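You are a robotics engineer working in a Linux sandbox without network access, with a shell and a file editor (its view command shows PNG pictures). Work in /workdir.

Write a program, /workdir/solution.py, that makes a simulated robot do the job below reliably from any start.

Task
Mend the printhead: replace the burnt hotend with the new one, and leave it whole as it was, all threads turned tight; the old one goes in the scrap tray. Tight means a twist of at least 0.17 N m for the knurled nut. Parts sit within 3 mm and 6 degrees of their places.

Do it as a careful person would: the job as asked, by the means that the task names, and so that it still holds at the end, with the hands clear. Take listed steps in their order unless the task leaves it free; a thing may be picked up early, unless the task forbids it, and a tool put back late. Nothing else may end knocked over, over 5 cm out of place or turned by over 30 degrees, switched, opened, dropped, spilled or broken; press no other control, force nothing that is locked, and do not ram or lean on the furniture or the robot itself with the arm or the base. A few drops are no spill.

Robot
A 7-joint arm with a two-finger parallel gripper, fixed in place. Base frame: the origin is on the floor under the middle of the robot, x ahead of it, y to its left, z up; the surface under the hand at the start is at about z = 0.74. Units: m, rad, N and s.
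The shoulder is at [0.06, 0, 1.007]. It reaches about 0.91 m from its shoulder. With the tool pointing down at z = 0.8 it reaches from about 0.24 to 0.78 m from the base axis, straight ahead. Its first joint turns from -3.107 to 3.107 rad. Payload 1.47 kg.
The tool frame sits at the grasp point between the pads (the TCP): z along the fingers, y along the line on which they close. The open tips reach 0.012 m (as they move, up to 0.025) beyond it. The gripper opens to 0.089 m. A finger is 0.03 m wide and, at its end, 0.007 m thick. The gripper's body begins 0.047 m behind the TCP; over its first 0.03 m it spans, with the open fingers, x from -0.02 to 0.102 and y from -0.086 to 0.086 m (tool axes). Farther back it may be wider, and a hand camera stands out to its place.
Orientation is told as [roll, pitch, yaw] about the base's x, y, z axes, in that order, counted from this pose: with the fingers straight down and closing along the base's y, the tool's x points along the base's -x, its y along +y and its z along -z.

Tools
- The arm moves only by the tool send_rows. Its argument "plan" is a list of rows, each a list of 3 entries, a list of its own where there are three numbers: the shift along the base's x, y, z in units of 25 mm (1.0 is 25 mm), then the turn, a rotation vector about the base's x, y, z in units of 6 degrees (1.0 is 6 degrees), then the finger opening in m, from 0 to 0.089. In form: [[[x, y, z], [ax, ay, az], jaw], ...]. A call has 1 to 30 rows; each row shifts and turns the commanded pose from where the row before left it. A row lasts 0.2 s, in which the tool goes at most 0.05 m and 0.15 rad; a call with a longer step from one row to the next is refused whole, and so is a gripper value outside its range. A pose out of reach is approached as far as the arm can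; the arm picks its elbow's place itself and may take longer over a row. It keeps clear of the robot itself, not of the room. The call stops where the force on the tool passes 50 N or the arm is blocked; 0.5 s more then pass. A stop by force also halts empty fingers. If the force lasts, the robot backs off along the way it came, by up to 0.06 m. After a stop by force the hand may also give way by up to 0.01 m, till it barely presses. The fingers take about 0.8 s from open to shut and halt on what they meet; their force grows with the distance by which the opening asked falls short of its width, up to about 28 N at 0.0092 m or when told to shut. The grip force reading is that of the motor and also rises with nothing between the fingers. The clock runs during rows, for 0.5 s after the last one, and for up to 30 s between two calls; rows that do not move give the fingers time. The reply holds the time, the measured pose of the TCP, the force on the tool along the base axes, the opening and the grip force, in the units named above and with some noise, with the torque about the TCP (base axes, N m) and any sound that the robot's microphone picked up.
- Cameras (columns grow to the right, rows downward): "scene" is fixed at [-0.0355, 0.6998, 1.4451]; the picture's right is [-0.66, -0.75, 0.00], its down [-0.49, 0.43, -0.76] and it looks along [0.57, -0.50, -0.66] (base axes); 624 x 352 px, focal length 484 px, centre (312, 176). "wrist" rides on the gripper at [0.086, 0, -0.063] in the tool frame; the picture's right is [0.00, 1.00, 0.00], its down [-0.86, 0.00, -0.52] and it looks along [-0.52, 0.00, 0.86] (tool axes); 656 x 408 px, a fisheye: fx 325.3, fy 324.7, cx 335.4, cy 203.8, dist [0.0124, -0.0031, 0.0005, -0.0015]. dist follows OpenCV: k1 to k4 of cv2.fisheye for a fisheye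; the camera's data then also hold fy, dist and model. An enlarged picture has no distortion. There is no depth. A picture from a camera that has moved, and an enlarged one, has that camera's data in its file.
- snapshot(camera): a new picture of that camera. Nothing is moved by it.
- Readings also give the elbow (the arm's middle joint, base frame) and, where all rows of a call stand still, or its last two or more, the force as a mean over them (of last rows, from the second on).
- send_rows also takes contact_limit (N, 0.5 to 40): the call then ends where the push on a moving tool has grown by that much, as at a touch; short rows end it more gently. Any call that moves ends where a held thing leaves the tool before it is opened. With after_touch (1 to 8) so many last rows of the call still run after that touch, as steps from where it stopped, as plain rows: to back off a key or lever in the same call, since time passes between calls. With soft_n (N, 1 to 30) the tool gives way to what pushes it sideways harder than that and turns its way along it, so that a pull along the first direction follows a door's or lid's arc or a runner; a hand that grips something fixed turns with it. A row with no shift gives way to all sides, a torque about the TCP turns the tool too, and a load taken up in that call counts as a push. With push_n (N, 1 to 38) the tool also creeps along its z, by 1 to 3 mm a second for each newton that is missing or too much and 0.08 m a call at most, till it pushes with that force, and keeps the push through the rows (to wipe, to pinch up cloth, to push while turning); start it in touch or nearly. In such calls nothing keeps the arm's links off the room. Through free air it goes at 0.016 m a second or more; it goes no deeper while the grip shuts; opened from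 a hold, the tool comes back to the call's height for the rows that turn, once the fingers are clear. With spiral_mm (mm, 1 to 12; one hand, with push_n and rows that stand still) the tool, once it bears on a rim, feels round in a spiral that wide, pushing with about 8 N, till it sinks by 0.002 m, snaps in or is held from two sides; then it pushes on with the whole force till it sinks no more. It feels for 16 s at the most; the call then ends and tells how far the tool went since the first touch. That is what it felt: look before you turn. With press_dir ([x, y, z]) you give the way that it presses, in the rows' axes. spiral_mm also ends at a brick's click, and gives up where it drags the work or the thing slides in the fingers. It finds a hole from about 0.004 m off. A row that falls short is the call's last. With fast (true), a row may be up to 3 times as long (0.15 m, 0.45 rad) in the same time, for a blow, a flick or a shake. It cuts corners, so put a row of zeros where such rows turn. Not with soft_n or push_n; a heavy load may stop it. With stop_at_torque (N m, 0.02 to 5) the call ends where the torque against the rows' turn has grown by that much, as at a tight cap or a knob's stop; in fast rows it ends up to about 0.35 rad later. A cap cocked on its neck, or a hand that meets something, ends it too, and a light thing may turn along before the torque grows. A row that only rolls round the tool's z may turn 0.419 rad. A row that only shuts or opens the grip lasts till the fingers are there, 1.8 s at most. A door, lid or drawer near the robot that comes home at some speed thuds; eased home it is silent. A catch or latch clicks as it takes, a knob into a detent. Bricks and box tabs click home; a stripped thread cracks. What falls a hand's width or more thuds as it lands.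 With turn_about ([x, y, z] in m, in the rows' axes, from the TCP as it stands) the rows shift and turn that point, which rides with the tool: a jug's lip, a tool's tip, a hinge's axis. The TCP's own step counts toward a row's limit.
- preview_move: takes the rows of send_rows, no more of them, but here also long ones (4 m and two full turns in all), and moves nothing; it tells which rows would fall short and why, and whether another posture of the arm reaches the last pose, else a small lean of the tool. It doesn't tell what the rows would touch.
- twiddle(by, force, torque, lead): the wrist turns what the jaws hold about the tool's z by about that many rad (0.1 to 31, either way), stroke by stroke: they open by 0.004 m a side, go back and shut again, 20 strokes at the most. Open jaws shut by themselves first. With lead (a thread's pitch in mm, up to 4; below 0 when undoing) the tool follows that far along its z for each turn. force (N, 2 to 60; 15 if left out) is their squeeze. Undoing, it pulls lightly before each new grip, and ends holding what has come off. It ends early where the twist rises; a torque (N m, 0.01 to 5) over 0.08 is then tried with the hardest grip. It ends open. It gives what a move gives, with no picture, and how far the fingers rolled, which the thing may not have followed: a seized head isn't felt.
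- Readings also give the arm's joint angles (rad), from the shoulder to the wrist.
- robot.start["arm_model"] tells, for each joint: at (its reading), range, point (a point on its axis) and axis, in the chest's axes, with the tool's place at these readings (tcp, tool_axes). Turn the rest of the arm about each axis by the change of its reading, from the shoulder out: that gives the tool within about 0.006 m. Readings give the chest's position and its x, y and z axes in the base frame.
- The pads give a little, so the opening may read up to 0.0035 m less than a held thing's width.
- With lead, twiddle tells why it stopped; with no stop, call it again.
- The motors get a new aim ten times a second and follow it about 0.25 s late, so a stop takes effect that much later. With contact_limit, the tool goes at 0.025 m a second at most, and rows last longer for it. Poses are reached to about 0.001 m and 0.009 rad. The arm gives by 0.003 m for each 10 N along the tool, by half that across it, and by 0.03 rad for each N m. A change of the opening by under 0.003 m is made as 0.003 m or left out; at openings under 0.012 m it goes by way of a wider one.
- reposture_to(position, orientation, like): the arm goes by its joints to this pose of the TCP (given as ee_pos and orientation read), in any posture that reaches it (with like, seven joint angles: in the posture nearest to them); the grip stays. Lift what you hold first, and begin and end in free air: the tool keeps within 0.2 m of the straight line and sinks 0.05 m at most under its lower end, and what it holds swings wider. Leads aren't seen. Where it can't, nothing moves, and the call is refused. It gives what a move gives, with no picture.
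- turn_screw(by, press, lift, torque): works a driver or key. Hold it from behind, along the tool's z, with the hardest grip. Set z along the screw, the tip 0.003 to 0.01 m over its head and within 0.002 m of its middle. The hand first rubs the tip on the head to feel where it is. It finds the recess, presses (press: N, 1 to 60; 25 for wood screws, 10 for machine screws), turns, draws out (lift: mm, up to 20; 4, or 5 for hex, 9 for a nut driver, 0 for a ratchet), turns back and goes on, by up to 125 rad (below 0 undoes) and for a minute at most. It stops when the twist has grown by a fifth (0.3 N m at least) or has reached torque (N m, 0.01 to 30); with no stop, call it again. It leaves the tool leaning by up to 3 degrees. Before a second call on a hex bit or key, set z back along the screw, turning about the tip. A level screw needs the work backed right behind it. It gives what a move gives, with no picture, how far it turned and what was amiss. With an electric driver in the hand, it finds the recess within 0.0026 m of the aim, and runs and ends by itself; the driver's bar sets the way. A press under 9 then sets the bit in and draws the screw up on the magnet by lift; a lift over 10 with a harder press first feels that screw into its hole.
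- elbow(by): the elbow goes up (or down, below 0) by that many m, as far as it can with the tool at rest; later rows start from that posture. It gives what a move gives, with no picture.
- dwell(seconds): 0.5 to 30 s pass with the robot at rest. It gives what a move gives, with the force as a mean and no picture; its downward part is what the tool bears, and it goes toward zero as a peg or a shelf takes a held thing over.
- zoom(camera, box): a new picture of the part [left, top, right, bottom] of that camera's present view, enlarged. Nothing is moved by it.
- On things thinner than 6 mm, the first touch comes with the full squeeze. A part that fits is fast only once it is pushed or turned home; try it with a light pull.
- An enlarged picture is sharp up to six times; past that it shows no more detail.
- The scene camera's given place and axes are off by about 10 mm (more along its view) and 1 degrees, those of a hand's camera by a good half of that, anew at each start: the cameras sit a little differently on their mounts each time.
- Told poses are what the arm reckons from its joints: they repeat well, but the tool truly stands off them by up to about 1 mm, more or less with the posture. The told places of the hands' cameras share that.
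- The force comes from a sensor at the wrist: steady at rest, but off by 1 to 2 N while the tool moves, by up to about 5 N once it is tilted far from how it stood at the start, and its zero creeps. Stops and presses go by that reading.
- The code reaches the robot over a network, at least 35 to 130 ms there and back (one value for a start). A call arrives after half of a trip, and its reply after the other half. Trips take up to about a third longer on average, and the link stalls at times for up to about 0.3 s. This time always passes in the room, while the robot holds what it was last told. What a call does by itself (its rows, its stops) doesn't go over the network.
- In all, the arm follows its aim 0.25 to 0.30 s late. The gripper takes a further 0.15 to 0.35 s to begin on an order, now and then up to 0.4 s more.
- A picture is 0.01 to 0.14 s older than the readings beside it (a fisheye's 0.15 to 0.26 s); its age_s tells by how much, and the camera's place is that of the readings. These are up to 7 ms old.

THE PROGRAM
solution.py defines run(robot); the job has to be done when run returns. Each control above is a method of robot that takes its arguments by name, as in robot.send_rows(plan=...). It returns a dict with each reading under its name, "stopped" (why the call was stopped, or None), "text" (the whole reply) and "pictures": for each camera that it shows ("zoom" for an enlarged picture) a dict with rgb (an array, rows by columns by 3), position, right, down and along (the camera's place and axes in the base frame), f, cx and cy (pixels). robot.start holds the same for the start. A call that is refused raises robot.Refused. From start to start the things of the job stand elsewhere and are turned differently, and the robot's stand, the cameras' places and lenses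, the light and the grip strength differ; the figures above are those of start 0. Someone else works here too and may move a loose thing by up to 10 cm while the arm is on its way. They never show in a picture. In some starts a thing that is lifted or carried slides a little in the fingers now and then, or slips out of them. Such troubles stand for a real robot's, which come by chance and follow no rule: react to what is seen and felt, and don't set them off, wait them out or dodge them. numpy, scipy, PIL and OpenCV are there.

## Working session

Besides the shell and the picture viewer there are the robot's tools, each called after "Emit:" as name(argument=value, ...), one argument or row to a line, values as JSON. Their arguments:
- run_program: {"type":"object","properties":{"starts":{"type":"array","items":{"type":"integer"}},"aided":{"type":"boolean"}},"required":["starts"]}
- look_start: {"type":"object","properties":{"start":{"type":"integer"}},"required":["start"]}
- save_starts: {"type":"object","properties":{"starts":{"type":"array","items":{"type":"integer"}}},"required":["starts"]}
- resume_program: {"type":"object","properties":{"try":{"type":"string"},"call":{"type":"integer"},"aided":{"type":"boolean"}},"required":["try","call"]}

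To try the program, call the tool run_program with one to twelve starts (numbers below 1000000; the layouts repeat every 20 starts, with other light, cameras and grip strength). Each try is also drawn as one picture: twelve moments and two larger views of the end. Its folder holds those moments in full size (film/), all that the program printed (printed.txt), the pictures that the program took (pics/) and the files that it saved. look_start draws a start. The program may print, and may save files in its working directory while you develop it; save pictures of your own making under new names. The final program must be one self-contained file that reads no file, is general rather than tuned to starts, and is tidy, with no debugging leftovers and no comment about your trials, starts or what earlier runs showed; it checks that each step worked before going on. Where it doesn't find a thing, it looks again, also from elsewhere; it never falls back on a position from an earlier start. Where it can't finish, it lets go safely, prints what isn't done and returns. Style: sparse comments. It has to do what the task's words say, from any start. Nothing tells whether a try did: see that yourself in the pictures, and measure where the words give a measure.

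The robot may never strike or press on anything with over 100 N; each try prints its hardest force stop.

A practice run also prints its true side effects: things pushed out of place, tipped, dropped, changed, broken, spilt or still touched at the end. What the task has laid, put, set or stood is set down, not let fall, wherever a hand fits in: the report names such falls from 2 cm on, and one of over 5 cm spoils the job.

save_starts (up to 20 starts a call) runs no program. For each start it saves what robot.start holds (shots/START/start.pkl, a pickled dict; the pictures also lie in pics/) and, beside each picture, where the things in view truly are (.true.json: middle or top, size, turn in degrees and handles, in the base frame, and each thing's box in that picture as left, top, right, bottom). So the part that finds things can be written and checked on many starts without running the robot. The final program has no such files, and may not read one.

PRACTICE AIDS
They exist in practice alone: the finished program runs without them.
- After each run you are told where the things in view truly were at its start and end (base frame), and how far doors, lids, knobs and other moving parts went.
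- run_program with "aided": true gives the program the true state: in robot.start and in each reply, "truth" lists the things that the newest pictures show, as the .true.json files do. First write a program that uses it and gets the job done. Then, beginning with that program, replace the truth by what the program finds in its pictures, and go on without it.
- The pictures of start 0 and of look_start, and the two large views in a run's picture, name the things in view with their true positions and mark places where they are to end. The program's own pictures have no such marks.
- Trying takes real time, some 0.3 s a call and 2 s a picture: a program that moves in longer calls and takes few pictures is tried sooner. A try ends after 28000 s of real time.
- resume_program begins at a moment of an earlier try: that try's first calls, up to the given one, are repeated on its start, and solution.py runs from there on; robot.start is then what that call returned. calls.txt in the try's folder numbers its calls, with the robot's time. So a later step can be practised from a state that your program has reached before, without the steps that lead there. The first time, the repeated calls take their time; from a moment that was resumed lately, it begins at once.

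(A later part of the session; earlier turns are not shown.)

```bash
cd /workdir && cat src/vision.py src/bench.py src/arm.py
```

```text
# Pictures

BINS = 12
MAT_CHROMA = np.array([-0.19, 0.25])


def rise(x, edge, width):
    return np.clip((x - edge) / width + 0.5, 0, 1)


def told_pose(pic):
    return Pose(pic["position"], np.array([pic["right"], pic["down"], pic["along"]]).T)


class Mount:
    """The hand camera: its pose in the tool's axes and its colour cast."""

    def __init__(self, pic, tool):
        self.told = tool.inv * told_pose(pic)
        self.pose, self.cast = self.told, None


class View:
    """One picture. A hand picture is placed by the tool's pose and the camera's mount on it."""

    def __init__(self, pic, mount=None, tcp=None, opening=0.0):
        self.pic, self.mount, self.blind = pic, mount, []
        self.rgb = np.ascontiguousarray(pic["rgb"]).astype(np.uint8)
        self.h, self.w = self.rgb.shape[:2]
        if mount:
            self.tool = Pose(tcp, rot(*rotvec(told_pose(pic).R @ mount.told.R.T)))
            self.blind = [(finger_shape(round(opening, 3)), self.tool)]

    @property
    def camera(self):
        return self.tool * self.mount.pose if self.mount else told_pose(self.pic)

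    @cached_property
    def tone(self):
        return cv2.GaussianBlur(np.log(self.rgb.astype(np.float32) + 30), (0, 0), 0.9)

    @cached_property
    def oriented(self):
        """Edge strength for each of BINS directions, spread over a few pixels."""
        smooth = cv2.GaussianBlur(np.log(cv2.medianBlur(self.rgb, 3).astype(np.float32) + 30), (0, 0), 0.9)
        gx, gy = (cv2.Sobel(smooth, cv2.CV_32F, *d) / 8 for d in ((1, 0), (0, 1)))
        xx, xy, yy = (gx * gx).sum(2), (gx * gy).sum(2), (gy * gy).sum(2)
        maps = []
        for a in np.arange(BINS) * PI / BINS:
            across = (xx * np.cos(a) ** 2 + xy * np.sin(2 * a) + yy * np.sin(a) ** 2).clip(0)
            g = (np.sqrt(across) - 1.5 * np.sqrt((xx + yy - across).clip(0))).clip(0).astype(np.float32)
            maps.append(cv2.GaussianBlur(cv2.dilate(g / (g + 0.06), np.ones((3, 3))), (0, 0), 1.2))
        return np.array(maps)

    @cached_property
    def chroma(self):
        """Log red and log blue over green, and the log of green."""
        c = np.log(cv2.GaussianBlur(cv2.medianBlur(self.rgb, 3), (0, 0), 0.8).astype(np.float32) + 10)
        return c[..., 0] - c[..., 1], c[..., 2] - c[..., 1], c[..., 1]

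    @cached_property
    def mat_colour(self):
        """The mat is the bluest large area."""
        a, b, light = self.chroma
        blue = np.where((a + b < 0.4) & (light > 3.5), b - a, -9)
        mat = blue > np.percentile(blue, 97) - 0.12
        return np.array([np.median(c[mat]) for c in (a, b, light)])

    @cached_property
    def colours(self):
        cast = self.mount.cast if self.mount else None
        if cast is None:
            cast = self.mat_colour[:2] - MAT_CHROMA
        a, b, light = self.chroma[0] - cast[0], self.chroma[1] - cast[1], self.chroma[2]
        blue, red = rise(b - a, 0.72, 0.2), rise(a, 0.5, 0.2) * rise(b, -0.45, 0.2) * rise(-b, -0.3, 0.2)
        mat = rise(b - a, 0.25, 0.1) * (1 - blue) * rise(-np.abs(a + b - 0.06), -0.2, 0.1)
        dim = np.median(light[mat > 0.5]) if (mat > 0.5).mean() > 0.02 else 4.7
        purple, brass = rise(np.minimum(a, b), 0.16, 0.16), rise(np.minimum(a + 0.3, -b), 0.3, 0.25)
        return {"mat": mat, "other": 1 - mat, "blue": blue, "red": red, "not red": 1 - red,
                "purple": purple, "brass": brass, "vivid": np.maximum(purple, brass),
                "pale": rise(-np.hypot(a, b), -0.2, 0.1) * rise(light, dim - 0.3, 0.4),
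                "dark": rise(-light, 0.5 - dim, 0.5) * (1 - blue)}

    def project(self, pts, camera=None):
        c = (camera or self.camera).inv(pts)
        pic, z = self.pic, np.maximum(c[..., 2], 1e-6)
        x, y = c[..., 0] / z, c[..., 1] / z
        if pic.get("model") == "fisheye":
            r = np.maximum(np.sqrt(x * x + y * y), 1e-9)
            t = np.arctan(r)
            k = t * np.polyval([*pic["dist"][::-1], 1], t * t) / r
            x, y = x * k, y * k
        return np.stack([pic["cx"] + pic["f"] * x, pic["cy"] + pic.get("fy", pic["f"]) * y], -1) - 0.5

    def inside(self, px, margin=2):
        x, y = px[..., 0], px[..., 1]
        return (x >= margin) & (y >= margin) & (x < self.w - 1 - margin) & (y < self.h - 1 - margin)

    def sample(self, image, px, *layer):
        x, y = (np.round(px[..., k].clip(0, n - 1)).astype(int) for k, n in enumerate((self.w, self.h)))
        return image[(*layer, y, x)] * self.inside(px)

    def scale(self, point):
        """Pixels per metre at that point."""
        return self.pic["f"] / np.linalg.norm(point - self.camera.p)

    def silhouette(self, bodies):
        mask = np.zeros((self.h, self.w), np.uint8)
        for shape, pose in [*bodies, *self.blind]:
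            for pts in shape.hulls:
                px = self.project(pose(pts)).clip(-3000, 3000)
                cv2.fillConvexPoly(mask, cv2.convexHull(px.round().astype(np.int32)), 1)
        return cv2.dilate(mask, np.ones((7, 7))) > 0

    def visible_edges(self, shape, pose, others=()):
        """Points (in the shape's axes), their pixels and the edges' normals in the picture."""
        eye = self.camera.p
        local, tangents = shape.edges(pose.inv(eye))
        pts = pose(local)
        px = self.project(pts)
        along = self.project(pts + tangents @ pose.R.T * 0.1 * MM) - px
        length = np.linalg.norm(along, axis=1)
        ok = self.inside(px, 4) & (length > 0.03 * MM * self.scale(pose.p))
        ok[ok] = ~hidden(pts[ok], eye, [(shape, pose), *others, *self.blind])
        return local[ok], px[ok], along[ok][:, ::-1] * (1, -1) / length[ok, None]

    def nearest_edges(self, px, normals, reach):
        """Offsets along the normals to the likeliest edges, and how clear those are."""
        steps = np.arange(-np.ceil(reach) - 1, np.ceil(reach) + 1.1, 0.5)
        line = px[:, None] + steps[None, :, None] * normals[:, None]
        side = normals[:, None, ::-1] * (1, -1)
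        profile = sum(cv2.remap(self.tone, (line + k * side).astype(np.float32), None, cv2.INTER_LINEAR,
                                borderMode=cv2.BORDER_REPLICATE) for k in (-1.5, 0, 1.5)) / 3
        g = np.linalg.norm(profile[:, 2:] - profile[:, :-2], axis=2)
        left, mid, right, steps = g[:, :-2], g[:, 1:-1], g[:, 2:], steps[2:-2]
        clear = np.where((mid >= left) & (mid > right) & (mid > 0.012), mid / (mid + 0.04), 0)
        best = (clear * np.exp(-(steps / reach) ** 2)).argmax(1)
        i = np.arange(len(px)), best
        bend = np.minimum(left[i] - 2 * mid[i] + right[i], -1e-9)
        return steps[best] + 0.25 * ((left[i] - right[i]) / bend).clip(-1, 1), clear[i]

    def match(self, shape, pose, others, reach):
        local, px, normals = self.visible_edges(shape, pose, others)
        if len(local) < 20:
            return None
        return (local, normals, *self.nearest_edges(px, normals, reach))

    def support(self, shape, pose, others=()):
        """The share of the expected edges that the picture shows."""
        m = self.match(shape, pose, others, 4.0)
        near = max(1.3, 0.35 * MM * self.scale(pose.p))
        return np.mean((np.abs(m[2]) < near) & (m[3] > 0.25)) if m else 0.0

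    def edge_score(self, shape, pose, shifts, others=()):
        """How well the edges fit under each of the shifts."""
        local, _, normals = self.visible_edges(shape, pose, others)
        if len(local) < 20:
            return np.zeros(len(shifts))
        thin = slice(None, None, max(1, len(local) // 200))
        bins = np.round(np.arctan2(normals[thin, 1], normals[thin, 0]) / PI * BINS).astype(int) % BINS
        return self.sample(self.oriented, self.project(pose(local[thin]) + shifts[:, None]), bins).mean(1)

    def colour_score(self, shape, pose, shifts=np.zeros((1, 3))):
        """How well the colours fit under each of the shifts; the first colour counts most."""
        score, floor = 1.0, 0.1
        for colour, pts in shape.spots.items():
            share = self.sample(self.colours[colour], self.project(pose(pts) + shifts[:, None])).mean(1)
            score, floor = score * (floor + (1 - floor) * share), 0.3
        return score


# Fitting

def jacobian(pixels, normals, count):
    base = pixels(np.zeros(count))
    return np.stack([((pixels(d) - base) * normals).sum(1) / 1e-5 for d in np.eye(count) * 1e-5], 1)


def solve(rows, reach, prior, drift):
    """A robust step for the parameters, which a prior of that spread draws back from their drift."""
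    J, offsets, clear = (np.concatenate(c) for c in zip(*rows))
    step = np.zeros(len(prior))
    for k in range(5):
        miss = (offsets - J @ step) / (reach * (1.5 if k == 0 else 0.6))
        w = 0.2 * clear / (1 + miss ** 2) ** 2 / max(1.0, reach / 2) ** 2
        step = np.linalg.solve(J.T @ (J * w[:, None]) + np.diag(prior ** -2.0),
                               J.T @ (w * offsets) - drift / prior ** 2)
    return step


def refine(view, shape, pose, spread, others=(), axes=np.eye(3)):
    """Fits the pose to the edges; spread is the prior for three shifts and three turns in those axes."""
    basis, drift = np.kron(np.eye(2), axes), np.zeros(6)
    for k in range(7):
        reach = max(2.0, 1.2 * MM * view.scale(pose.p) * 0.7 ** k)
        m = view.match(shape, pose, others, reach)
        if not m:
            break
        J = jacobian(lambda d: view.project(pose.moved(basis @ d)(m[0])), m[1], 6)
        step = solve([(J, m[2], m[3])], reach, np.array(spread), drift)
        pose, drift = pose.moved(basis @ step), drift + step
    return pose


def best_shift(view, shape, poses, shifts, others=()):
    """The best of the poses under the best of the shifts, and its edge score."""
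    scores = np.array([view.edge_score(shape, pose, shifts, others) for pose in poses])
    i, j = np.unravel_index(scores.argmax(), scores.shape)
    return poses[i].shifted(shifts[j]), scores[i, j]


def hunt(view, shape, places, yaws):
    """The likeliest upright poses at those places as (score, pose), the best first."""
    colour, pts = next(iter(shape.spots.items()))
    near = cv2.dilate(view.colours[colour], np.ones((9, 9)))
    reach = np.linalg.norm(pts[:, :2], axis=1).min()
    probes = level(circle(reach, n=6), pts[:, 2].mean())
    places = places[view.sample(near, view.project(places[:, None] + probes)).max(1) > 0.4]
    if not len(places):
        return []
    scores = np.array([view.colour_score(shape, at(yaw=yaw), places) for yaw in yaws])
    gap = yaws[1] - yaws[0] if len(yaws) > 1 else 0.0
    found = []
    for _ in range(10):
        i, j = np.unravel_index(scores.argmax(), scores.shape)
        if scores[i, j] < 0.12:
            break
        poses = [at(*places[j], yaws[i] + turn) for turn in np.unique(np.linspace(-gap, gap, 7))]
        pose, edges = best_shift(view, shape, poses, grid(9 * MM, 1.5 * MM))
        found.append((view.colour_score(shape, pose)[0] * edges, pose))
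        scores[np.ix_(np.abs(wrap(yaws - yaws[i])) <= 1.5 * gap,
                      np.linalg.norm(places - places[j], axis=1) < 14 * MM)] = 0
    return sorted(found, key=lambda f: -f[0])


def calibrate(views, shape, pose):
    """Fits the camera's mount and the pose of a fixed shape that all the views show."""
    mount, drift = views[0].mount, np.zeros(12)
    prior = np.array([0.02, 0.02, 0.0002, 0.0005, 0.0005, 0.1, 0.01, 0.01, 0.01, 0.02, 0.02, 0.02])
    for k in range(12):
        reach, rows = max(2.0, 2.5 * MM * views[0].scale(pose.p) * 0.75 ** k), []
        for view in views:
            m = view.match(shape, pose, (), reach)
            if m:
                def pixels(d):
                    return view.project(pose.moved(d[:6])(m[0]), view.tool * mount.pose.moved(d[6:]))
                rows.append((jacobian(pixels, m[1], 12), m[2], m[3]))
        if not rows:
            break
        step = solve(rows, reach, prior, drift)
        pose, mount.pose, drift = pose.moved(step[:6]), mount.pose.moved(step[6:]), drift + step
    return pose
# The bench

CELL = 2 * MM
LEAFLET_SLOPE, LEAFLET_TOP, CLUTTER_TOP = 2.8, 0.275, 0.012


def patch(x0, x1, y0, y1, z, step):
    xs, ys = (np.linspace(a, b, int((b - a) / step) + 2) for a, b in ((x0, x1), (y0, y1)))
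    return np.array([(x, y, z) for x in xs for y in ys])


@lru_cache(maxsize=None)
def finger_points(opening):
    """The undersides of the fingers, in the tool's axes."""
    boxes = [(pts.min(0), pts.max(0)) for pts in finger_shape(opening).hulls]
    return np.concatenate([patch(a[0], b[0], a[1], b[1], b[2], 3.5 * MM) for a, b in boxes])


@lru_cache(maxsize=None)
def body_points(opening):
    """The undersides of the gripper's body and its camera, in the tool's axes."""
    half = opening / 2 + 0.042
    return np.r_[patch(-0.02, 0.02, -half, half, -0.047, 5 * MM), patch(0.02, 0.102, -0.025, 0.025, -0.047, 5 * MM),
                 patch(-0.07, 0.07, -0.05, 0.05, -0.077, 10 * MM)]


def box_points(shape):
    a, b = shape.corners.min(0), shape.corners.max(0)
    return np.concatenate([patch(a[0], b[0], a[1], b[1], z, 5 * MM) for z in (a[2], b[2])])


def grow(cells, by):
    return cv2.dilate(cells, cv2.getStructuringElement(cv2.MORPH_ELLIPSE, (2 * round(by / CELL) + 1,) * 2))


class Bench:
    """Where the mat is bare and how high everything else stands, on cells in the fixture's axes."""

    def __init__(self, frame, views, bodies):
        self.frame = frame * at(-0.46, -0.3)
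        v, u = np.mgrid[0:0.64:CELL, 0:0.92:CELL]
        self.cells = self.frame(np.stack([u, v, 0 * u], -1))
        mat = sum(view.sample(view.colours["mat"], view.project(self.cells)) > 0.5 for view in views) > 0
        known = grow(self.relief(bodies), 6 * MM) > 0
        labels, _ = ndimage.label(ndimage.binary_opening(mat, iterations=2) | known)
        region = np.isin(labels, labels[known])
        self.bare = mat & region
        self.clutter = ndimage.binary_fill_holes(region) & ~region
        # Whatever lies behind the mat is taken for the leaflet, which leans back.
        seen = region.any(0)
        foot = np.interp(u[0], u[0, seen], (v * region).max(0)[seen])
        self.leaflet = ((v - ndimage.grey_closing(foot, 45)) * LEAFLET_SLOPE).clip(0, LEAFLET_TOP)

    def index(self, pts):
        return np.round(self.frame.inv(pts)[..., :2] / CELL).astype(np.int32)

    def read(self, cells, pts):
        ij = self.index(pts)
        return cells[ij[..., 1].clip(0, cells.shape[0] - 1), ij[..., 0].clip(0, cells.shape[1] - 1)]

    def relief(self, bodies):
        tops = np.zeros(self.cells.shape[:2], np.float32)
        hulls = [pose(pts) for shape, pose in bodies for pts in shape.hulls]
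        for pts in sorted(hulls, key=lambda pts: pts[:, 2].max()):
            cv2.fillConvexPoly(tops, cv2.convexHull(self.index(pts)), float(pts[:, 2].max() - TABLE))
        return tops

    def heights(self, bodies):
        tops = np.maximum(self.relief(bodies), np.maximum(self.leaflet, self.clutter * CLUTTER_TOP))
        return tops.astype(np.float32) + TABLE

    def headroom(self, heights, pts):
        return (pts[:, 2] - self.read(heights, pts)).min()

    def room(self, bodies):
        """Each cell's distance from anything that is not bare mat."""
        return ndimage.distance_transform_edt(self.bare & (self.relief(bodies) == 0)) * CELL

    def update(self, view, bodies):
        """Takes in what a new picture shows of the mat."""
        px = view.project(self.cells)
        shown = view.inside(px, 6) & ~view.sample(view.silhouette(bodies), px)
        mat = view.sample(view.colours["mat"], px) > 0.5
        taken = ndimage.binary_opening(shown & ~mat, iterations=2) & self.bare
        freed = shown & mat & (self.clutter | ndimage.binary_fill_holes(self.bare))
        self.bare = self.bare & ~taken | freed
        self.clutter = (self.clutter | taken) & ~freed
# The arm

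WRIST_RANGE = 2.75
ARM_LENGTH, HAND_LENGTH, WRIST_OFFSET = 0.649, 0.247, 0.076


def heading(tool):
    return Pose(R=tool.R @ DOWN).yaw


def wrist_angle(tool):
    """About where the last joint stands when the elbow is up."""
    return wrap(azimuth(tool.p) - heading(tool) - PI)


class Arm:
    """Keeps the commanded pose (aim) and the last readings."""

    def __init__(self, robot):
        self.robot, self.now = robot, robot.start
        self.aim, self.jaw = self.pose, min(0.089, self.width)
        self.mount = Mount(robot.start["pictures"]["wrist"], self.pose)
        self.lens = View(robot.start["pictures"]["wrist"])
        self.shoulder = np.array(robot.start["chest position"]) + robot.start["arm_model"]["point"][1]

    @property
    def pose(self):
        return Pose(self.now["ee_pos"], Rotation.from_euler("xyz", self.now["orientation"]).as_matrix() @ DOWN)

    @property
    def width(self):
        return self.now["gripper_width"]

    @property
    def stopped(self):
        return self.now["stopped"] or ""

    def reaches(self, tool):
        d = self.shoulder - tool((0, 0, -HAND_LENGTH))
        along = d @ tool.R[:, 2]
        stretch = np.hypot(np.sqrt(d @ d - along ** 2) - WRIST_OFFSET, along)
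        return 0.2 < stretch < ARM_LENGTH - 0.012 and abs(wrist_angle(tool)) < WRIST_RANGE

    def call(self, name, **args):
        """Runs one of the robot's own motions."""
        self.now = getattr(self.robot, name)(**args)
        self.aim = self.pose

    def line(self, goal, step):
        """Poses from the aim to the goal, turning the way that the last joint allows."""
        turn = wrap(heading(goal) - heading(self.aim))
        wrist = self.now["joint angles"][6] + wrap(azimuth(goal.p) - azimuth(self.aim.p)) - turn
        if abs(wrist) > PI and abs(turn) > 0.2:
            turn += 2 * PI * np.sign(wrist)
        shift, lean = goal.p - self.aim.p, rotvec(rot(z=-turn) @ goal.R @ self.aim.R.T)
        n = int(max(np.linalg.norm(shift) / step, (abs(turn) + np.linalg.norm(lean)) / 0.14)) + 1
        return [Pose(self.aim.p + shift * k, rot(z=turn * k) @ rot(*lean * k) @ self.aim.R)
                for k in np.arange(1, n + 1) / n]

    def follow(self, poses, hold=0, **limits):
        """True if the tool went all the way."""
        poses = poses + poses[-1:] * hold
        for k in range(0, len(poses), 30):
            part = poses[k:k + 30]
            steps = [a.to(b) for a, b in zip([self.aim] + part, part)]
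            plan = [[(d[:3] / 0.025).tolist(), (d[3:] / (6 * DEG)).tolist(), float(self.jaw)] for d in steps]
            self.now = self.robot.send_rows(plan=plan, **limits)
            if self.stopped or "out of reach" in self.now["text"]:
                self.aim = self.pose
                return False
            self.aim = part[-1]
        return True

    def move(self, goal, step=0.02, hold=0, **limits):
        return self.follow(self.line(goal, step), hold, **limits)

    def lift(self, dz, step=0.01, **limits):
        return self.move(self.aim.raised(dz), step, **limits)

    def set_jaw(self, opening):
        self.jaw = opening
        self.follow([self.aim])

    def raise_elbow(self):
        if abs(self.now["joint angles"][2]) > 0.4:
            self.call("elbow", by=0.15)

    def settle(self, goal):
        """Shifts the aim until the measured pose is level with the goal."""
        for gain in (0.8, 0.6, 0.6, 0.5, 0.5):
            miss = self.pose.to(goal)
            if np.hypot(*miss[:2]) < 0.25 * MM and abs(miss[2]) < MM and np.linalg.norm(miss[3:]) < 0.008:
                break
            self.move(self.aim.moved(miss * gain))

    def view(self, reply):
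        return View(next(iter(reply["pictures"].values())), self.mount, self.now["ee_pos"], self.width)

    def snapshot(self):
        return self.view(self.robot.snapshot(camera="wrist"))

    def zoom(self, point, radius):
        camera, lens = self.pose * self.mount.pose, self.lens
        half = np.clip(lens.pic["f"] * radius / np.linalg.norm(point - camera.p), 40, lens.h / 2 - 1)
        x, y = lens.project(point, camera).clip(half, (lens.w - half, lens.h - half))
        box = [int(v) for v in (x - half, y - half, x + half, y + half)]
        return self.view(self.robot.zoom(camera="wrist", box=box))
```

```bash
cd /workdir && cat build.py dev.py e1.py e2.py vt.py mont.py
```

```text
import sys,os
MODS=['head','geometry','shapes','vision','things','bench','arm','job','main']
src='\n\n'.join(open(f'/workdir/src/{n}.py').read().rstrip()+'\n' for n in MODS if os.path.exists(f'/workdir/src/{n}.py'))
for f in sys.argv[1:]: src+='\n\n'+open(f).read()
open('/workdir/solution.py','w').write(src)
compile(src,'solution.py','exec')
# ---- dev hooks
import pickle, time, traceback, os
np.set_printoptions(precision=4, suppress=True, linewidth=200)
LOG = []
def log(*a):
    with open('log.txt', 'a') as f: print(*a, file=f)
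class Spy:
    def __init__(s, robot, n=0): s.r = robot; s.start = robot.start; s.Refused = robot.Refused; s.n = n; s.truth = {}
    def __getattr__(s, name):
        f = getattr(s.r, name)
        def g(**kw):
            try: r = f(**kw)
            except s.r.Refused as e:
                log('REFUSED', name, str(e)[:200]); raise
            s.n += 1
            for t in r.get('truth') or []:
                if 'centre' in t: s.truth[t['name']] = t
            s.last_truth = r.get('truth') or getattr(s, 'last_truth', None)
            if 'ee_pos' in r:
                ex = [l[:110] for l in r['text'].split('\n') if l.split(':')[0] not in ('time','ee_pos','orientation','ft_force','ft_torque','gripper_width','grasp_force','joint angles','elbow','chest position','chest axes',"joints allow a turn about the tool's z of",'mean force')]
                a = {k: v for k, v in kw.items() if k != 'plan'}
                if 'plan' in kw: a['n'] = len(kw['plan']); a['d'] = (np.sum([p[0] for p in kw['plan']], 0) * 25).round(1).tolist()
                ex += [(t['centre'][2], t['yaw']) for t in r.get('truth') or [] if name == 'twiddle' and 'nut' in t['name']]
                log(f"  {s.n} {name if name != 'send_rows' else ''} {a} t{r['time']}", *[str(r[k]).replace(' ', '') for k in ('ee_pos', 'orientation', 'ft_force', 'gripper_width')], 'j3,7', r['joint angles'][2], r['joint angles'][6], ex or '')
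            return r
        return g
def mm(p): return (np.array(p) * 1e3).round(1).tolist()
def show(p): return None if p is None else f"{mm(p.p)} yaw {p.yaw / DEG:.1f} tilt {p.tilt / DEG:.1f}"
JOB = None
_support = View.support
def support(view, shape, pose, others=()):
    s = _support(view, shape, pose, others)
    name = next((t.name for t in JOB.things if t.shape is shape), 'head')
    log(f"    fit#{JOB.robot.n} {name}{' (held)' if JOB.held and JOB.held.shape is shape else ''} support {s:.2f} colour {view.colour_score(shape, pose)[0] if shape.spots else 0:.2f} {show(pose)}", 'fx', show(JOB.fixture.pose.inv * pose))
    pickle.dump(dict(n=JOB.robot.n, name=name, held=bool(JOB.held and JOB.held.shape is shape), pose=(pose.p, pose.R), tcp=view.tool.p, w=JOB.arm.width, s=s, told=(view.mount.told.p, view.mount.told.R), mount=(view.mount.pose.p, view.mount.pose.R), cast=view.mount.cast,
                     others=[(next(t.name for t in JOB.things if t.shape is sh), po.p, po.R) for sh, po in others]), open('fits.pkl', 'ab'))
    return s
View.support = support
def _note(cls):
    def init(self, msg): Exception.__init__(self, msg); log('!!', cls.__name__, msg); print('!!', JOB.robot.n, msg)
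    cls.__init__ = init
_note(Setback); _note(Unfinished)
def pk(p): return None if p is None else (p.p, p.R)
def up(p): return None if p is None else Pose(*p)
def save(job, tag):
    a = job.arm; b = job.bench
    st = dict(n=job.robot.n, told=pk(a.mount.told), mount=pk(a.mount.pose), cast=a.mount.cast, aim=pk(a.aim), jaw=a.jaw, lens=a.lens.pic, shoulder=a.shoulder, now={k: v for k, v in a.now.items() if k != 'pictures'},
              poses=[pk(t.pose) for t in job.things], seats=[pk(t.seat) for t in job.things], bench=(pk(b.frame), b.bare, b.clutter, b.leaflet.astype(np.float16)),
              held=job.held and job.things.index(job.held), in_hand=pk(job.in_hand), grip=job.held and job.held.grips.index(job.grip))
    pickle.dump(st, open(f'state_{tag}.pkl', 'wb')); log('== saved', tag, 'call', job.robot.n)
def restore(robot, path):
    global JOB
    st = pickle.load(open(path, 'rb')); spy = Spy(robot, st['n'])
    spy.start = dict(st['now'], pictures=dict(wrist=st['lens']), arm_model=dict(point=[0, np.zeros(3)]))
    JOB = job = Job(spy); a = job.arm
    a.mount.told, a.mount.pose, a.mount.cast, a.aim, a.jaw, a.shoulder = up(st['told']), up(st['mount']), st['cast'], up(st['aim']), st['jaw'], st['shoulder']
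    for t, p, q in zip(job.things, st['poses'], st['seats']): t.pose, t.seat = up(p), up(q)
    b = job.bench = Bench.__new__(Bench); b.frame = up(st['bench'][0]); b.bare, b.clutter, b.leaflet = st['bench'][1], st['bench'][2], st['bench'][3].astype(float)
    v, u = np.mgrid[0:0.64:CELL, 0:0.92:CELL]; b.cells = b.frame(np.stack([u, v, 0 * u], -1))
    if st['held']: job.held = job.things[st['held']]; job.grip = job.held.grips[st['grip']]
    job.in_hand = up(st['in_hand'])
    return job
def fresh(robot):
    global JOB
    JOB = Job(Spy(robot)); return JOB
def mapimg(job, name):
    b = job.bench; h = b.heights(job.bodies()) - TABLE
    im = np.dstack([b.bare * 160, (h * 3000).clip(0, 255), b.clutter * 255]).astype(np.uint8)[::-1]
    cv2.imwrite(name, im)
def run(robot):
    job = restore(robot, '/workdir/runs/010_start0/state_bearings.pkl'); arm = job.arm
    for nut in job.nuts:
        job.unscrew(nut); job.park()
    save(job, 'nuts')
    for t in (job.cover, job.fan, job.clamp):
        job.pick(t); job.park()
    save(job, 'open'); mapimg(job, 'map2.png')
    job.pick(job.burnt); job.scrap(); save(job, 'scrapped')
    for t in (job.new, job.clamp, job.fan, job.cover):
        job.pick(t); save(job, 'held' + t.name[:4]); job.let_go(job.put_in())
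    save(job, 'closed')
def run(robot):
    job = restore(robot, '/workdir/runs/012_start0/state_heldclam.pkl'); arm = job.arm
    def trial(off, turn, kw):
        thing = job.held; target = job.seat(thing); goal = target * job.in_hand.inv
        job.travel(goal.raised(thing.entry + 3 * MM)); g = goal.shifted(target.R @ np.array(off) * MM).turned(turn * DEG)
        arm.settle(g.raised(thing.entry + 2 * MM)); gap = job.touch_down(goal, 2 * MM, 3); t0 = arm.now['time']
        o = [thing.name, off, turn, 'gap', round(gap / MM, 1), mm(target.R.T @ (arm.pose.p - goal.p))]
        if gap > 1.5 * MM:
            arm.call('send_rows', plan=[[[0, 0, 0], [0, 0, 0], 0.0]] * 3, **kw)
            o += ['->', mm(target.R.T @ (arm.pose.p - goal.p)), round(arm.now['time'] - t0), arm.now['ft_force'], arm.now['text'].split('\n')[-1][:150]]
        print(*o); arm.lift(goal.p[2] + thing.entry + 3 * MM - arm.aim.p[2], 3 * MM)
    kw = dict(push_n=8, spiral_mm=2)
    for off, turn in (((1, 0, 0), 0), ((0, 1.2, 0), 0), ((-2, 1, 0), 0), ((0, 0, 0), 1.5)): trial(off, turn, kw)
    job.let_go(job.put_in()); job.pick(job.fan); job.travel((job.seat(job.fan) * job.in_hand.inv).raised(0.02))
    for off, turn in (((1, 0, 0), 0), ((0, 1.2, 0), 0), ((-1.5, -1, 0), 0), ((0, 0, 0), 2)): trial(off, turn, kw)
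import pickle,sys,os,json,glob,time
MODS=['head','geometry','shapes','vision','things','bench','arm','job']
src=''.join(open(f'/workdir/src/{n}.py').read()+'\n\n' for n in MODS if os.path.exists(f'/workdir/src/{n}.py'))
open('/tmp/allsrc.py','w').write(src)
exec(compile(src,'/tmp/allsrc.py','exec'))
from mont import mont
np.set_printoptions(precision=4,suppress=True,linewidth=200)
ax=np.array([-0.5171,0,0.8559]); ax/=np.linalg.norm(ax)
M0=np.array([[0,1,0],np.cross(ax,[0,1,0]),ax]).T
def nominal(): return Mount(dict(position=[0.086,0,-0.063],right=M0[:,0],down=M0[:,1],along=M0[:,2]),Pose())
def load(path,mount=None):
    mount=mount or nominal(); d=pickle.load(open(path,'rb')); out={}
    for k,s in d.items():
        out[k]=View(s['pic'],mount,s['ee'],s['w']) if abs(s['pic']['position'][2]-s['ee'][2])<0.12 else View(s['pic']); out[k].truth=s.get('truth')
    return out,mount
def draw(view,items,scale=1,others=()):
    im=cv2.resize(view.rgb[...,::-1],None,fx=scale,fy=scale,interpolation=cv2.INTER_CUBIC).copy()
    for i,(sh,po) in enumerate(items):
        m=view.match(sh,po,[x for j,x in enumerate(items) if j!=i]+list(others),4.0)
        if m:
            near=max(1.3,.35*MM*view.scale(po.p))
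            for p,o,c in zip(view.project(po(m[0])),m[2],m[3]):
                cv2.circle(im,tuple(np.round(((p+0.5)*scale-0.5)*8).astype(int)),7,(0,255,0) if abs(o)<near and c>0.25 else (0,0,255),-1,cv2.LINE_AA,3)
    return im
def rect(view,pose,z,half=(70,60),ppm=6,plane='xy'):
    a=(np.arange(-half[0]*ppm,half[0]*ppm)+.5)/ppm; b=-(np.arange(-half[1]*ppm,half[1]*ppm)+.5)/ppm
    A,B=np.meshgrid(a,b); Z=np.full_like(A,z)
    P=np.stack({'xy':[A,B,Z],'xz':[A,Z,B],'yz':[Z,A,B]}[plane],-1)*MM
    im=cv2.remap(view.rgb[...,::-1].copy(),view.project(pose(P)).astype(np.float32),None,cv2.INTER_CUBIC)
    o=im.copy()
    for x in range(-half[0]//10*10,half[0]+1,10):
        X=(x+half[0])*ppm; cv2.line(o,(X,0),(X,9999),(0,255,255),1)
    for y in range(-half[1]//10*10,half[1]+1,10):
        Y=(half[1]-y)*ppm; cv2.line(o,(0,Y),(9999,Y),(0,255,255),1)
    return cv2.addWeighted(im,0.7,o,0.3,0)
def truth(s):
    d={}
    for f in glob.glob(f'/workdir/shots/{s}/pics/*.true.json'):
        for t in json.load(open(f))['things']:
            if 'centre' in t: d[t['name']]=t
    for f in glob.glob(f'/workdir/runs/007_start{s}/shots.pkl'):
        for k,x in pickle.load(open(f,'rb')).items():
            if k in('s1','s2'):
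                for t in x['truth']:
                    if 'centre' in t: d.setdefault(t['name'],t)
    c=d.get('grey fan cover') or d['purple clamp']; d['F']=at(*c['centre'][:2],.74,c['yaw']*DEG); return d
import sys,cv2,numpy as np
def mont(files,out,cols=2,scale=1.0,label=True):
    ims=[cv2.imread(f) if isinstance(f,str) else f for f in files]
    ims=[cv2.resize(i,None,fx=scale,fy=scale,interpolation=cv2.INTER_AREA if scale<1 else cv2.INTER_CUBIC) for i in ims]
    h=max(i.shape[0] for i in ims); w=max(i.shape[1] for i in ims)
    rows=-(-len(ims)//cols); M=np.zeros((rows*h,cols*w,3),np.uint8)
    for k,i in enumerate(ims):
        if i.ndim==2: i=cv2.cvtColor(i,cv2.COLOR_GRAY2BGR)
        y,x=k//cols*h,k%cols*w
        M[y:y+i.shape[0],x:x+i.shape[1]]=i
        if label and isinstance(files[k],str): cv2.putText(M,'/'.join(files[k].split('/')[-3::2]),(x+3,y+12),0,0.4,(0,255,255),1)
    cv2.imwrite(out,M)
if __name__=='__main__':
    mont(sys.argv[4:],sys.argv[1],int(sys.argv[2]),float(sys.argv[3]))
```

View /workdir/start0/pics/000_scene.png

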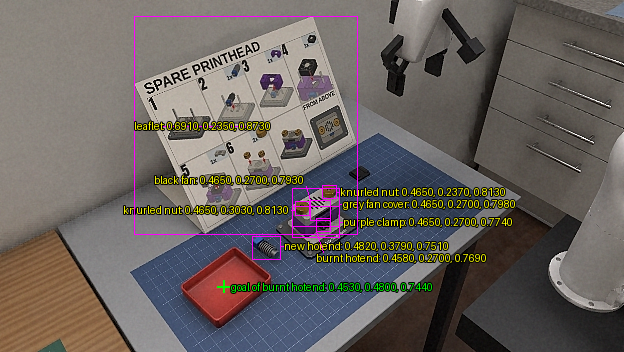

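```bash
cd /workdir && ls runs/012_start0 | head -30 && sed -n 1,75p runs/012_start0/log.txt | cut -c1-260
```

```text
calls.txt
film
film.png
fits.pkl
log.txt
map2.png
pics
printed.txt
solution.py
state_closed.pkl
state_heldclam.pkl
state_heldfan .pkl
state_heldfan.pkl
state_heldnew .pkl
state_nuts.pkl
state_open.pkl
state_scrapped.pkl
  18  {'n': 4, 'd': [-8.7, -44.1, -10.0]} t32.8 [0.4651,0.2364,0.8693] [0.0,0.0,-1.574] [0.2,0.1,0.0] 0.0364 j3,7 0.237 -1.011 
    fit#19 nut support 0.84 colour 0.74 [464.9, 237.1, 806.0] yaw -90.4 tilt 0.0 fx [32.8, 0.1, 66.0] yaw -0.0 tilt 0.0
  20  {'n': 1, 'd': [0.1, 0.2, -8.0]} t34.0 [0.4656,0.2368,0.8619] [0.0,0.0,-1.574] [0.0,0.2,0.3] 0.0364 j3,7 0.236 -1.005 
  21  {'contact_limit': 6, 'n': 7, 'd': [0.0, 0.0, -27.0]} t36.1 [0.4656,0.2362,0.8341] [0.0,0.0,-1.574] [-0.1,0.4,0.3] 0.0364 j3,7 0.232 -0.993 
    fit#22 nut support 0.80 colour 0.47 [465.2, 237.4, 806.0] yaw -90.4 tilt 0.0 fx [32.4, 0.4, 66.0] yaw -0.0 tilt 0.0
  23  {'n': 1, 'd': [-0.3, 1.0, 0.7]} t37.4 [0.4654,0.2374,0.8355] [0.0,0.0,-1.581] [0.1,0.0,0.2] 0.0364 j3,7 0.232 -0.983 
  24 twiddle {'by': -12.566370614359172, 'force': 20, 'torque': 0.6, 'lead': -1.0} t99.0 [0.4654,0.2372,0.8377] [-0.01,0.002,-1.576] [0.0,0.3,0.3] 0.0381 j3,7 0.319 -0.979 ['fingers rolled: -12.566', 'strokes: 6', (0.813, -89.0), (0.815, -89.0)]
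  25  {'n': 1, 'd': [-0.2, 0.2, 0.0]} t100.5 [0.4653,0.2372,0.8378] [-0.003,-0.003,-1.576] [0.0,0.2,0.3] 0.0348 j3,7 0.318 -0.969 
    fit#26 nut support 0.76 colour 0.47 [464.9, 236.4, 807.9] yaw -90.4 tilt 0.0 fx [33.5, 0.1, 67.9] yaw 0.0 tilt 0.0
  27  {'n': 1, 'd': [-0.4, -0.6, -0.8]} t101.7 [0.4643,0.2362,0.8365] [-0.005,-0.003,-1.576] [0.3,0.3,0.6] 0.0348 j3,7 0.318 -0.969 
  28  {'n': 1, 'd': [0.4, 0.5, 0.3]} t102.5 [0.465,0.2368,0.8364] [0.001,0.002,-1.576] [-0.1,0.1,0.4] 0.0348 j3,7 0.319 -0.972 
  29 twiddle {'by': -12.566370614359172, 'force': 20, 'torque': 0.6, 'lead': -1.0} t167.9 [0.4653,0.2371,0.8395] [-0.005,0.008,-1.585] [0.1,0.4,0.3] 0.0381 j3,7 0.702 -0.88 ['fingers rolled: -12.566', 'strokes: 6', (0.813, -89.0), (0.817, -90.0)]
  30  {'n': 1, 'd': [-0.5, -0.2, 0.0]} t169.3 [0.4652,0.2372,0.8396] [0.002,0.004,-1.576] [0.2,0.3,0.5] 0.0348 j3,7 0.702 -0.878 
  31 elbow {'by': 0.15} t170.3 [0.4652,0.2372,0.8396] [0.002,0.004,-1.576] [0.2,0.2,0.4] 0.0348 j3,7 0.702 -0.878 ['out of reach, approached as far as the arm can: row 1']
  32  {'n': 1, 'd': [-0.3, -0.3, -0.1]} t171.2 [0.4643,0.2361,0.8394] [-0.004,-0.004,-1.576] [-0.2,0.2,0.4] 0.0348 j3,7 0.7 -0.876 
  33  {'n': 1, 'd': [0.3, 0.5, 0.1]} t172.0 [0.4652,0.237,0.8393] [0.002,0.004,-1.576] [-0.2,0.1,0.5] 0.0348 j3,7 0.7 -0.878 
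  34  {'n': 1, 'd': [-0.2, -0.1, 0.1]} t172.9 [0.4646,0.2362,0.8391] [0.002,0.004,-1.576] [-0.1,0.1,0.1] 0.0348 j3,7 0.702 -0.881 
  35  {'n': 1, 'd': [0.1, 0.3, 0.2]} t173.8 [0.4652,0.2372,0.8393] [-0.003,-0.003,-1.576] [0.1,0.2,0.3] 0.0348 j3,7 0.698 -0.873 
  36  {'n': 1, 'd': [-0.2, -0.2, 0.1]} t174.7 [0.4651,0.2372,0.8392] [-0.003,-0.003,-1.576] [0.1,0.1,0.3] 0.0348 j3,7 0.698 -0.873 
    fit#37 nut support 0.70 colour 0.47 [464.8, 236.4, 809.5] yaw -90.4 tilt 0.0 fx [33.5, -0.0, 69.5] yaw -0.0 tilt 0.0
  38  {'n': 1, 'd': [-0.1, -0.6, -1.5]} t175.9 [0.4645,0.2362,0.8383] [-0.003,-0.003,-1.576] [0.0,0.1,0.3] 0.0348 j3,7 0.698 -0.874 
  39 elbow {'by': 0.15} t176.9 [0.4645,0.2363,0.8383] [-0.003,-0.003,-1.576] [0.0,0.2,0.3] 0.0348 j3,7 0.698 -0.874 ['out of reach, approached as far as the arm can: row 1']
  40  {'n': 1, 'd': [0.3, 0.5, 0.2]} t177.8 [0.4645,0.2363,0.8383] [-0.003,-0.003,-1.576] [0.1,0.1,0.3] 0.0348 j3,7 0.698 -0.874 
  41  {'n': 1, 'd': [0.2, 0.3, 0.1]} t178.6 [0.4651,0.2369,0.8383] [0.002,0.003,-1.576] [-0.1,0.3,0.3] 0.0348 j3,7 0.7 -0.876 
  42  {'n': 1, 'd': [-0.2, -0.0, 0.1]} t179.5 [0.465,0.2369,0.8383] [0.002,0.003,-1.576] [-0.1,0.3,0.3] 0.0348 j3,7 0.7 -0.876 
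  43 twiddle {'by': -12.566370614359172, 'force': 20, 'torque': 0.6, 'lead': -1.0} t244.6 [0.4646,0.237,0.841] [0.002,-0.002,-1.585] [-0.2,0.0,0.3] 0.0381 j3,7 0.721 -0.86 ['fingers rolled: -12.566', 'strokes: 6', (0.813, -89.0), (0.819, -90.0)]
  44  {'n': 1, 'd': [0.2, -0.1, 0.0]} t246.0 [0.4646,0.237,0.841] [0.002,-0.002,-1.576] [-0.4,0.1,0.3] 0.0348 j3,7 0.721 -0.869 
  45 elbow {'by': 0.15} t247.0 [0.4646,0.237,0.841] [0.002,-0.002,-1.576] [-0.4,0.2,0.3] 0.0348 j3,7 0.721 -0.869 ['out of reach, approached as far as the arm can: row 1']
  46  {'n': 1, 'd': [0.2, -0.1, 0.0]} t247.8 [0.4646,0.237,0.841] [0.002,-0.002,-1.576] [-0.3,0.2,0.2] 0.0348 j3,7 0.721 -0.869 
  47  {'n': 1, 'd': [0.1, -0.1, 0.0]} t248.7 [0.4654,0.2363,0.841] [-0.003,0.005,-1.585] [0.1,0.2,0.2] 0.0348 j3,7 0.721 -0.873 
  48  {'n': 1, 'd': [-0.3, 0.3, 0.0]} t249.6 [0.4645,0.2373,0.841] [0.002,0.0,-1.576] [-0.5,0.5,0.3] 0.0348 j3,7 0.721 -0.871 
  49  {'n': 1, 'd': [0.2, -0.2, 0.0]} t250.5 [0.4646,0.2371,0.841] [0.002,-0.001,-1.576] [-0.1,0.1,0.2] 0.0348 j3,7 0.721 -0.869 
  50  {'n': 1, 'd': [0.1, -0.1, 0.0]} t251.3 [0.4646,0.2371,0.841] [0.002,-0.001,-1.576] [-0.2,0.1,0.2] 0.0348 j3,7 0.721 -0.869 
    fit#51 nut support 0.79 colour 0.47 [464.4, 236.4, 811.8] yaw -90.4 tilt 0.0 fx [33.5, -0.4, 71.8] yaw -0.0 tilt 0.0
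  52  {'n': 1, 'd': [-0.0, 0.0, -0.2]} t252.5 [0.4646,0.2371,0.841] [0.002,-0.001,-1.576] [-0.1,0.1,0.2] 0.0348 j3,7 0.721 -0.869 
  53 elbow {'by': 0.15} t253.5 [0.4646,0.2371,0.841] [0.002,-0.001,-1.576] [-0.1,0.2,0.2] 0.0348 j3,7 0.721 -0.869 ['out of reach, approached as far as the arm can: row 1']
  54  {'n': 1, 'd': [0.2, -0.2, -0.1]} t254.4 [0.4657,0.2364,0.8409] [-0.005,0.006,-1.585] [0.0,0.3,0.2] 0.0348 j3,7 0.721 -0.873 
  55  {'n': 1, 'd': [-0.5, 0.3, -0.0]} t255.2 [0.4647,0.237,0.8409] [0.002,-0.002,-1.576] [-0.1,0.3,0.1] 0.0348 j3,7 0.721 -0.869 
  56 twiddle {'by': -12.566370614359172, 'force': 20, 'torque': 0.6, 'lead': -1.0} t263.9 [0.4643,0.2369,0.8455] [0.0,0.003,0.865] [-0.1,0.0,-0.2] 0.0248 j3,7 1.283 -3.004 ['fingers rolled: -2.443', 'strokes: 2', 'stopped: it has come off its thread and is sti
  57  {'n': 1, 'd': [0.0, 0.0, 7.5]} t264.8 [0.4639,0.2368,0.8535] [0.0,0.002,0.865] [0.1,0.2,0.0] 0.0248 j3,7 1.325 -2.998 
  58  {'n': 19, 'd': [-27.9, -66.8, -54.0]} t269.3 [0.4355,0.1704,0.7991] [0.003,-0.003,-1.576] [-0.1,0.1,-0.5] 0.0248 j3,7 0.946 -0.915 
    fit#59 nut (held) support 0.63 colour 0.74 [435.6, 163.0, 765.0] yaw -90.2 tilt 3.5 fx [107.1, -28.7, 25.0] yaw 0.2 tilt 3.5
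  61  {'contact_limit': 5, 'n': 6, 'd': [0.0, 5.3, -19.5]} t271.7 [0.4355,0.1752,0.7799] [0.0,0.053,-1.576] [-0.1,0.1,-0.4] 0.0248 j3,7 0.902 -0.902 
  62  {'contact_limit': 2.5, 'n': 14, 'd': [0.0, 0.0, -13.4]} t274.9 [0.4364,0.176,0.7691] [0.0,0.053,-1.576] [-0.1,0.4,0.2] 0.0248 j3,7 0.85 -0.862 ['stopped in row 13: the force on the tool changed by as much as was asked; the commanded pose now lies on the 
  63  {'n': 1, 'd': [0.0, 0.0, 0.0]} t276.1 [0.4364,0.1759,0.7691] [0.0,0.053,-1.576] [-0.2,0.2,0.1] 0.036 j3,7 0.85 -0.862 
  64  {'n': 5, 'd': [0.0, 0.0, 35.0]} t277.8 [0.4358,0.1757,0.804] [0.002,0.053,-1.576] [-0.1,0.3,0.0] 0.036 j3,7 1.002 -1.002 
  65  {'n': 3, 'd': [0.0, 0.0, 20.7]} t279.1 [0.4356,0.1758,0.8242] [0.002,0.053,-1.576] [-0.2,0.3,0.2] 0.036 j3,7 1.072 -1.1 
  66  {'n': 10, 'd': [28.9, 126.9, 45.2]} t281.8 [0.465,0.3023,0.87] [0.002,-0.002,-1.579] [0.1,0.3,0.2] 0.036 j3,7 0.941 -0.646 
    fit#67 nut support 0.83 colour 0.30 [465.1, 302.9, 806.0] yaw -90.4 tilt 0.0 fx [-33.0, -0.2, 66.0] yaw -0.0 tilt 0.0
  68  {'n': 1, 'd': [-0.2, 0.0, -8.0]} t283.0 [0.4649,0.3024,0.8623] [0.002,-0.002,-1.579] [-0.2,-0.1,0.1] 0.036 j3,7 0.929 -0.634 
  69  {'contact_limit': 6, 'n': 7, 'd': [0.0, 0.0, -27.0]} t285.0 [0.4643,0.3031,0.8348] [0.002,0.0,-1.579] [-0.2,0.4,0.0] 0.036 j3,7 0.881 -0.595 
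    fit#70 nut support 0.80 colour 0.30 [464.9, 303.0, 806.0] yaw -90.4 tilt 0.0 fx [-33.2, -0.4, 66.0] yaw -0.0 tilt 0.0
  71  {'n': 1, 'd': [0.5, -0.1, 0.2]} t286.2 [0.4644,0.303,0.835] [0.002,0.0,-1.579] [-0.2,0.5,0.0] 0.036 j3,7 0.881 -0.595 
  72  {'n': 1, 'd': [0.3, 0.0, 0.0]} t287.1 [0.4653,0.3021,0.8352] [0.002,0.0,-1.579] [0.1,0.2,0.4] 0.036 j3,7 0.88 -0.599 
  73  {'n': 1, 'd': [-0.2, 0.6, -0.1]} t288.0 [0.4647,0.3029,0.8351] [-0.005,0.005,-1.579] [-0.1,0.1,0.1] 0.036 j3,7 0.885 -0.604 
  74 twiddle {'by': -12.566370614359172, 'force': 20, 'torque': 0.6, 'lead': -1.0} t352.3 [0.4654,0.3028,0.8376] [-0.012,0.003,-1.567] [-0.1,0.1,0.3] 0.0381 j3,7 0.635 -0.742 ['fingers rolled: -12.566', 'strokes: 6', (0.815, -88.0), (0.747, -90.0)]
  75  {'n': 1, 'd': [-0.5, 0.2, 0.0]} t353.8 [0.4649,0.3028,0.8375] [0.0,0.004,-1.576] [0.0,0.1,0.1] 0.0348 j3,7 0.632 -0.726 
  76 elbow {'by': 0.15} t355.1 [0.465,0.3032,0.8377] [-0.002,0.005,-1.576] [0.0,0.4,0.4] 0.0348 j3,7 0.215 -0.867 ['out of reach, approached as far as the arm can: row 1']
    fit#77 nut support 0.66 colour 0.30 [465.3, 302.4, 807.8] yaw -90.4 tilt 0.0 fx [-32.5, -0.1, 67.8] yaw 0.0 tilt 0.0
  78  {'n': 1, 'd': [0.3, -0.3, -0.9]} t356.3 [0.4647,0.3026,0.8365] [0.0,-0.009,-1.576] [0.2,0.3,0.2] 0.0348 j3,7 0.213 -0.853 
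  79  {'n': 1, 'd': [0.5, 0.2, 0.3]} t357.2 [0.4657,0.3026,0.8369] [0.0,0.005,-1.576] [0.0,0.1,0.6] 0.0348 j3,7 0.216 -0.867 
  80  {'n': 1, 'd': [-0.2, 0.2, -0.1]} t358.0 [0.4657,0.3027,0.837] [0.0,0.003,-1.576] [0.1,0.1,0.5] 0.0348 j3,7 0.215 -0.867 
  81  {'n': 1, 'd': [-0.2, 0.1, -0.1]} t358.9 [0.4654,0.3033,0.8369] [0.007,-0.002,-1.585] [0.0,0.3,0.3] 0.0348 j3,7 0.211 -0.846 
  82  {'n': 1, 'd': [-0.0, -0.2, -0.0]} t359.8 [0.4652,0.3031,0.8368] [-0.007,-0.003,-1.576] [0.0,0.1,0.3] 0.0348 j3,7 0.216 -0.864 
  83  {'n': 1, 'd': [0.1, -0.1, 0.0]} t360.6 [0.4656,0.303,0.837] [0.0,0.005,-1.576] [0.0,0.1,0.4] 0.0348 j3,7 0.216 -0.866 
  84 twiddle {'by': -12.566370614359172, 'force': 20, 'torque': 0.6, 'lead': -1.0} t426.2 [0.4651,0.3025,0.8387] [0.004,0.0,-1.581] [0.1,0.2,0.2] 0.0381 j3,7 0.461 -0.777 ['fingers rolled: -12.566', 'strokes: 6', (0.817, -88.0), (0.747, -90.0)]
  85  {'n': 1, 'd': [0.2, 0.4, 0.0]} t427.7 [0.4651,0.3025,0.8387] [0.004,0.0,-1.581] [0.1,0.1,0.2] 0.0348 j3,7 0.461 -0.777 
  86 elbow {'by': 0.15} t428.6 [0.4651,0.3025,0.8387] [0.004,0.0,-1.581] [0.0,0.2,0.2] 0.0348 j3,7 0.461 -0.777 ['out of reach, approached as far as the arm can: row 1']
  87  {'n': 1, 'd': [0.2, 0.3, 0.0]} t429.5 [0.4653,0.3037,0.839] [-0.002,0.0,-1.576] [-0.3,0.3,0.5] 0.0348 j3,7 0.463 -0.784 
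  88  {'n': 1, 'd': [0.0, -0.5, -0.2]} t430.4 [0.4649,0.3028,0.8388] [-0.002,-0.002,-1.576] [0.2,0.1,0.5] 0.0348 j3,7 0.461 -0.784 
  89  {'n': 1, 'd': [0.2, 0.0, -0.1]} t431.3 [0.4649,0.3028,0.8388] [-0.002,-0.002,-1.576] [0.2,0.1,0.4] 0.0348 j3,7 0.461 -0.784 
  90  {'n': 1, 'd': [0.2, 0.0, -0.0]} t432.1 [0.4664,0.3028,0.8388] [-0.002,-0.002,-1.576] [0.0,0.2,0.5] 0.0348 j3,7 0.461 -0.785 
  91  {'n': 1, 'd': [-0.5, 0.0, -0.0]} t433.0 [0.4649,0.303,0.8386] [-0.002,-0.002,-1.576] [-0.1,0.3,0.2] 0.0348 j3,7 0.463 -0.784 
    fit#92 nut support 0.71 colour 0.30 [465.2, 302.9, 810.1] yaw -90.4 tilt 0.0 fx [-33.0, -0.1, 70.1] yaw -0.0 tilt 0.0
  93  {'n': 1, 'd': [0.1, 0.5, 0.7]} t434.2 [0.4657,0.3035,0.8387] [-0.002,-0.002,-1.576] [0.0,0.2,0.3] 0.0348 j3,7 0.461 -0.784 
```

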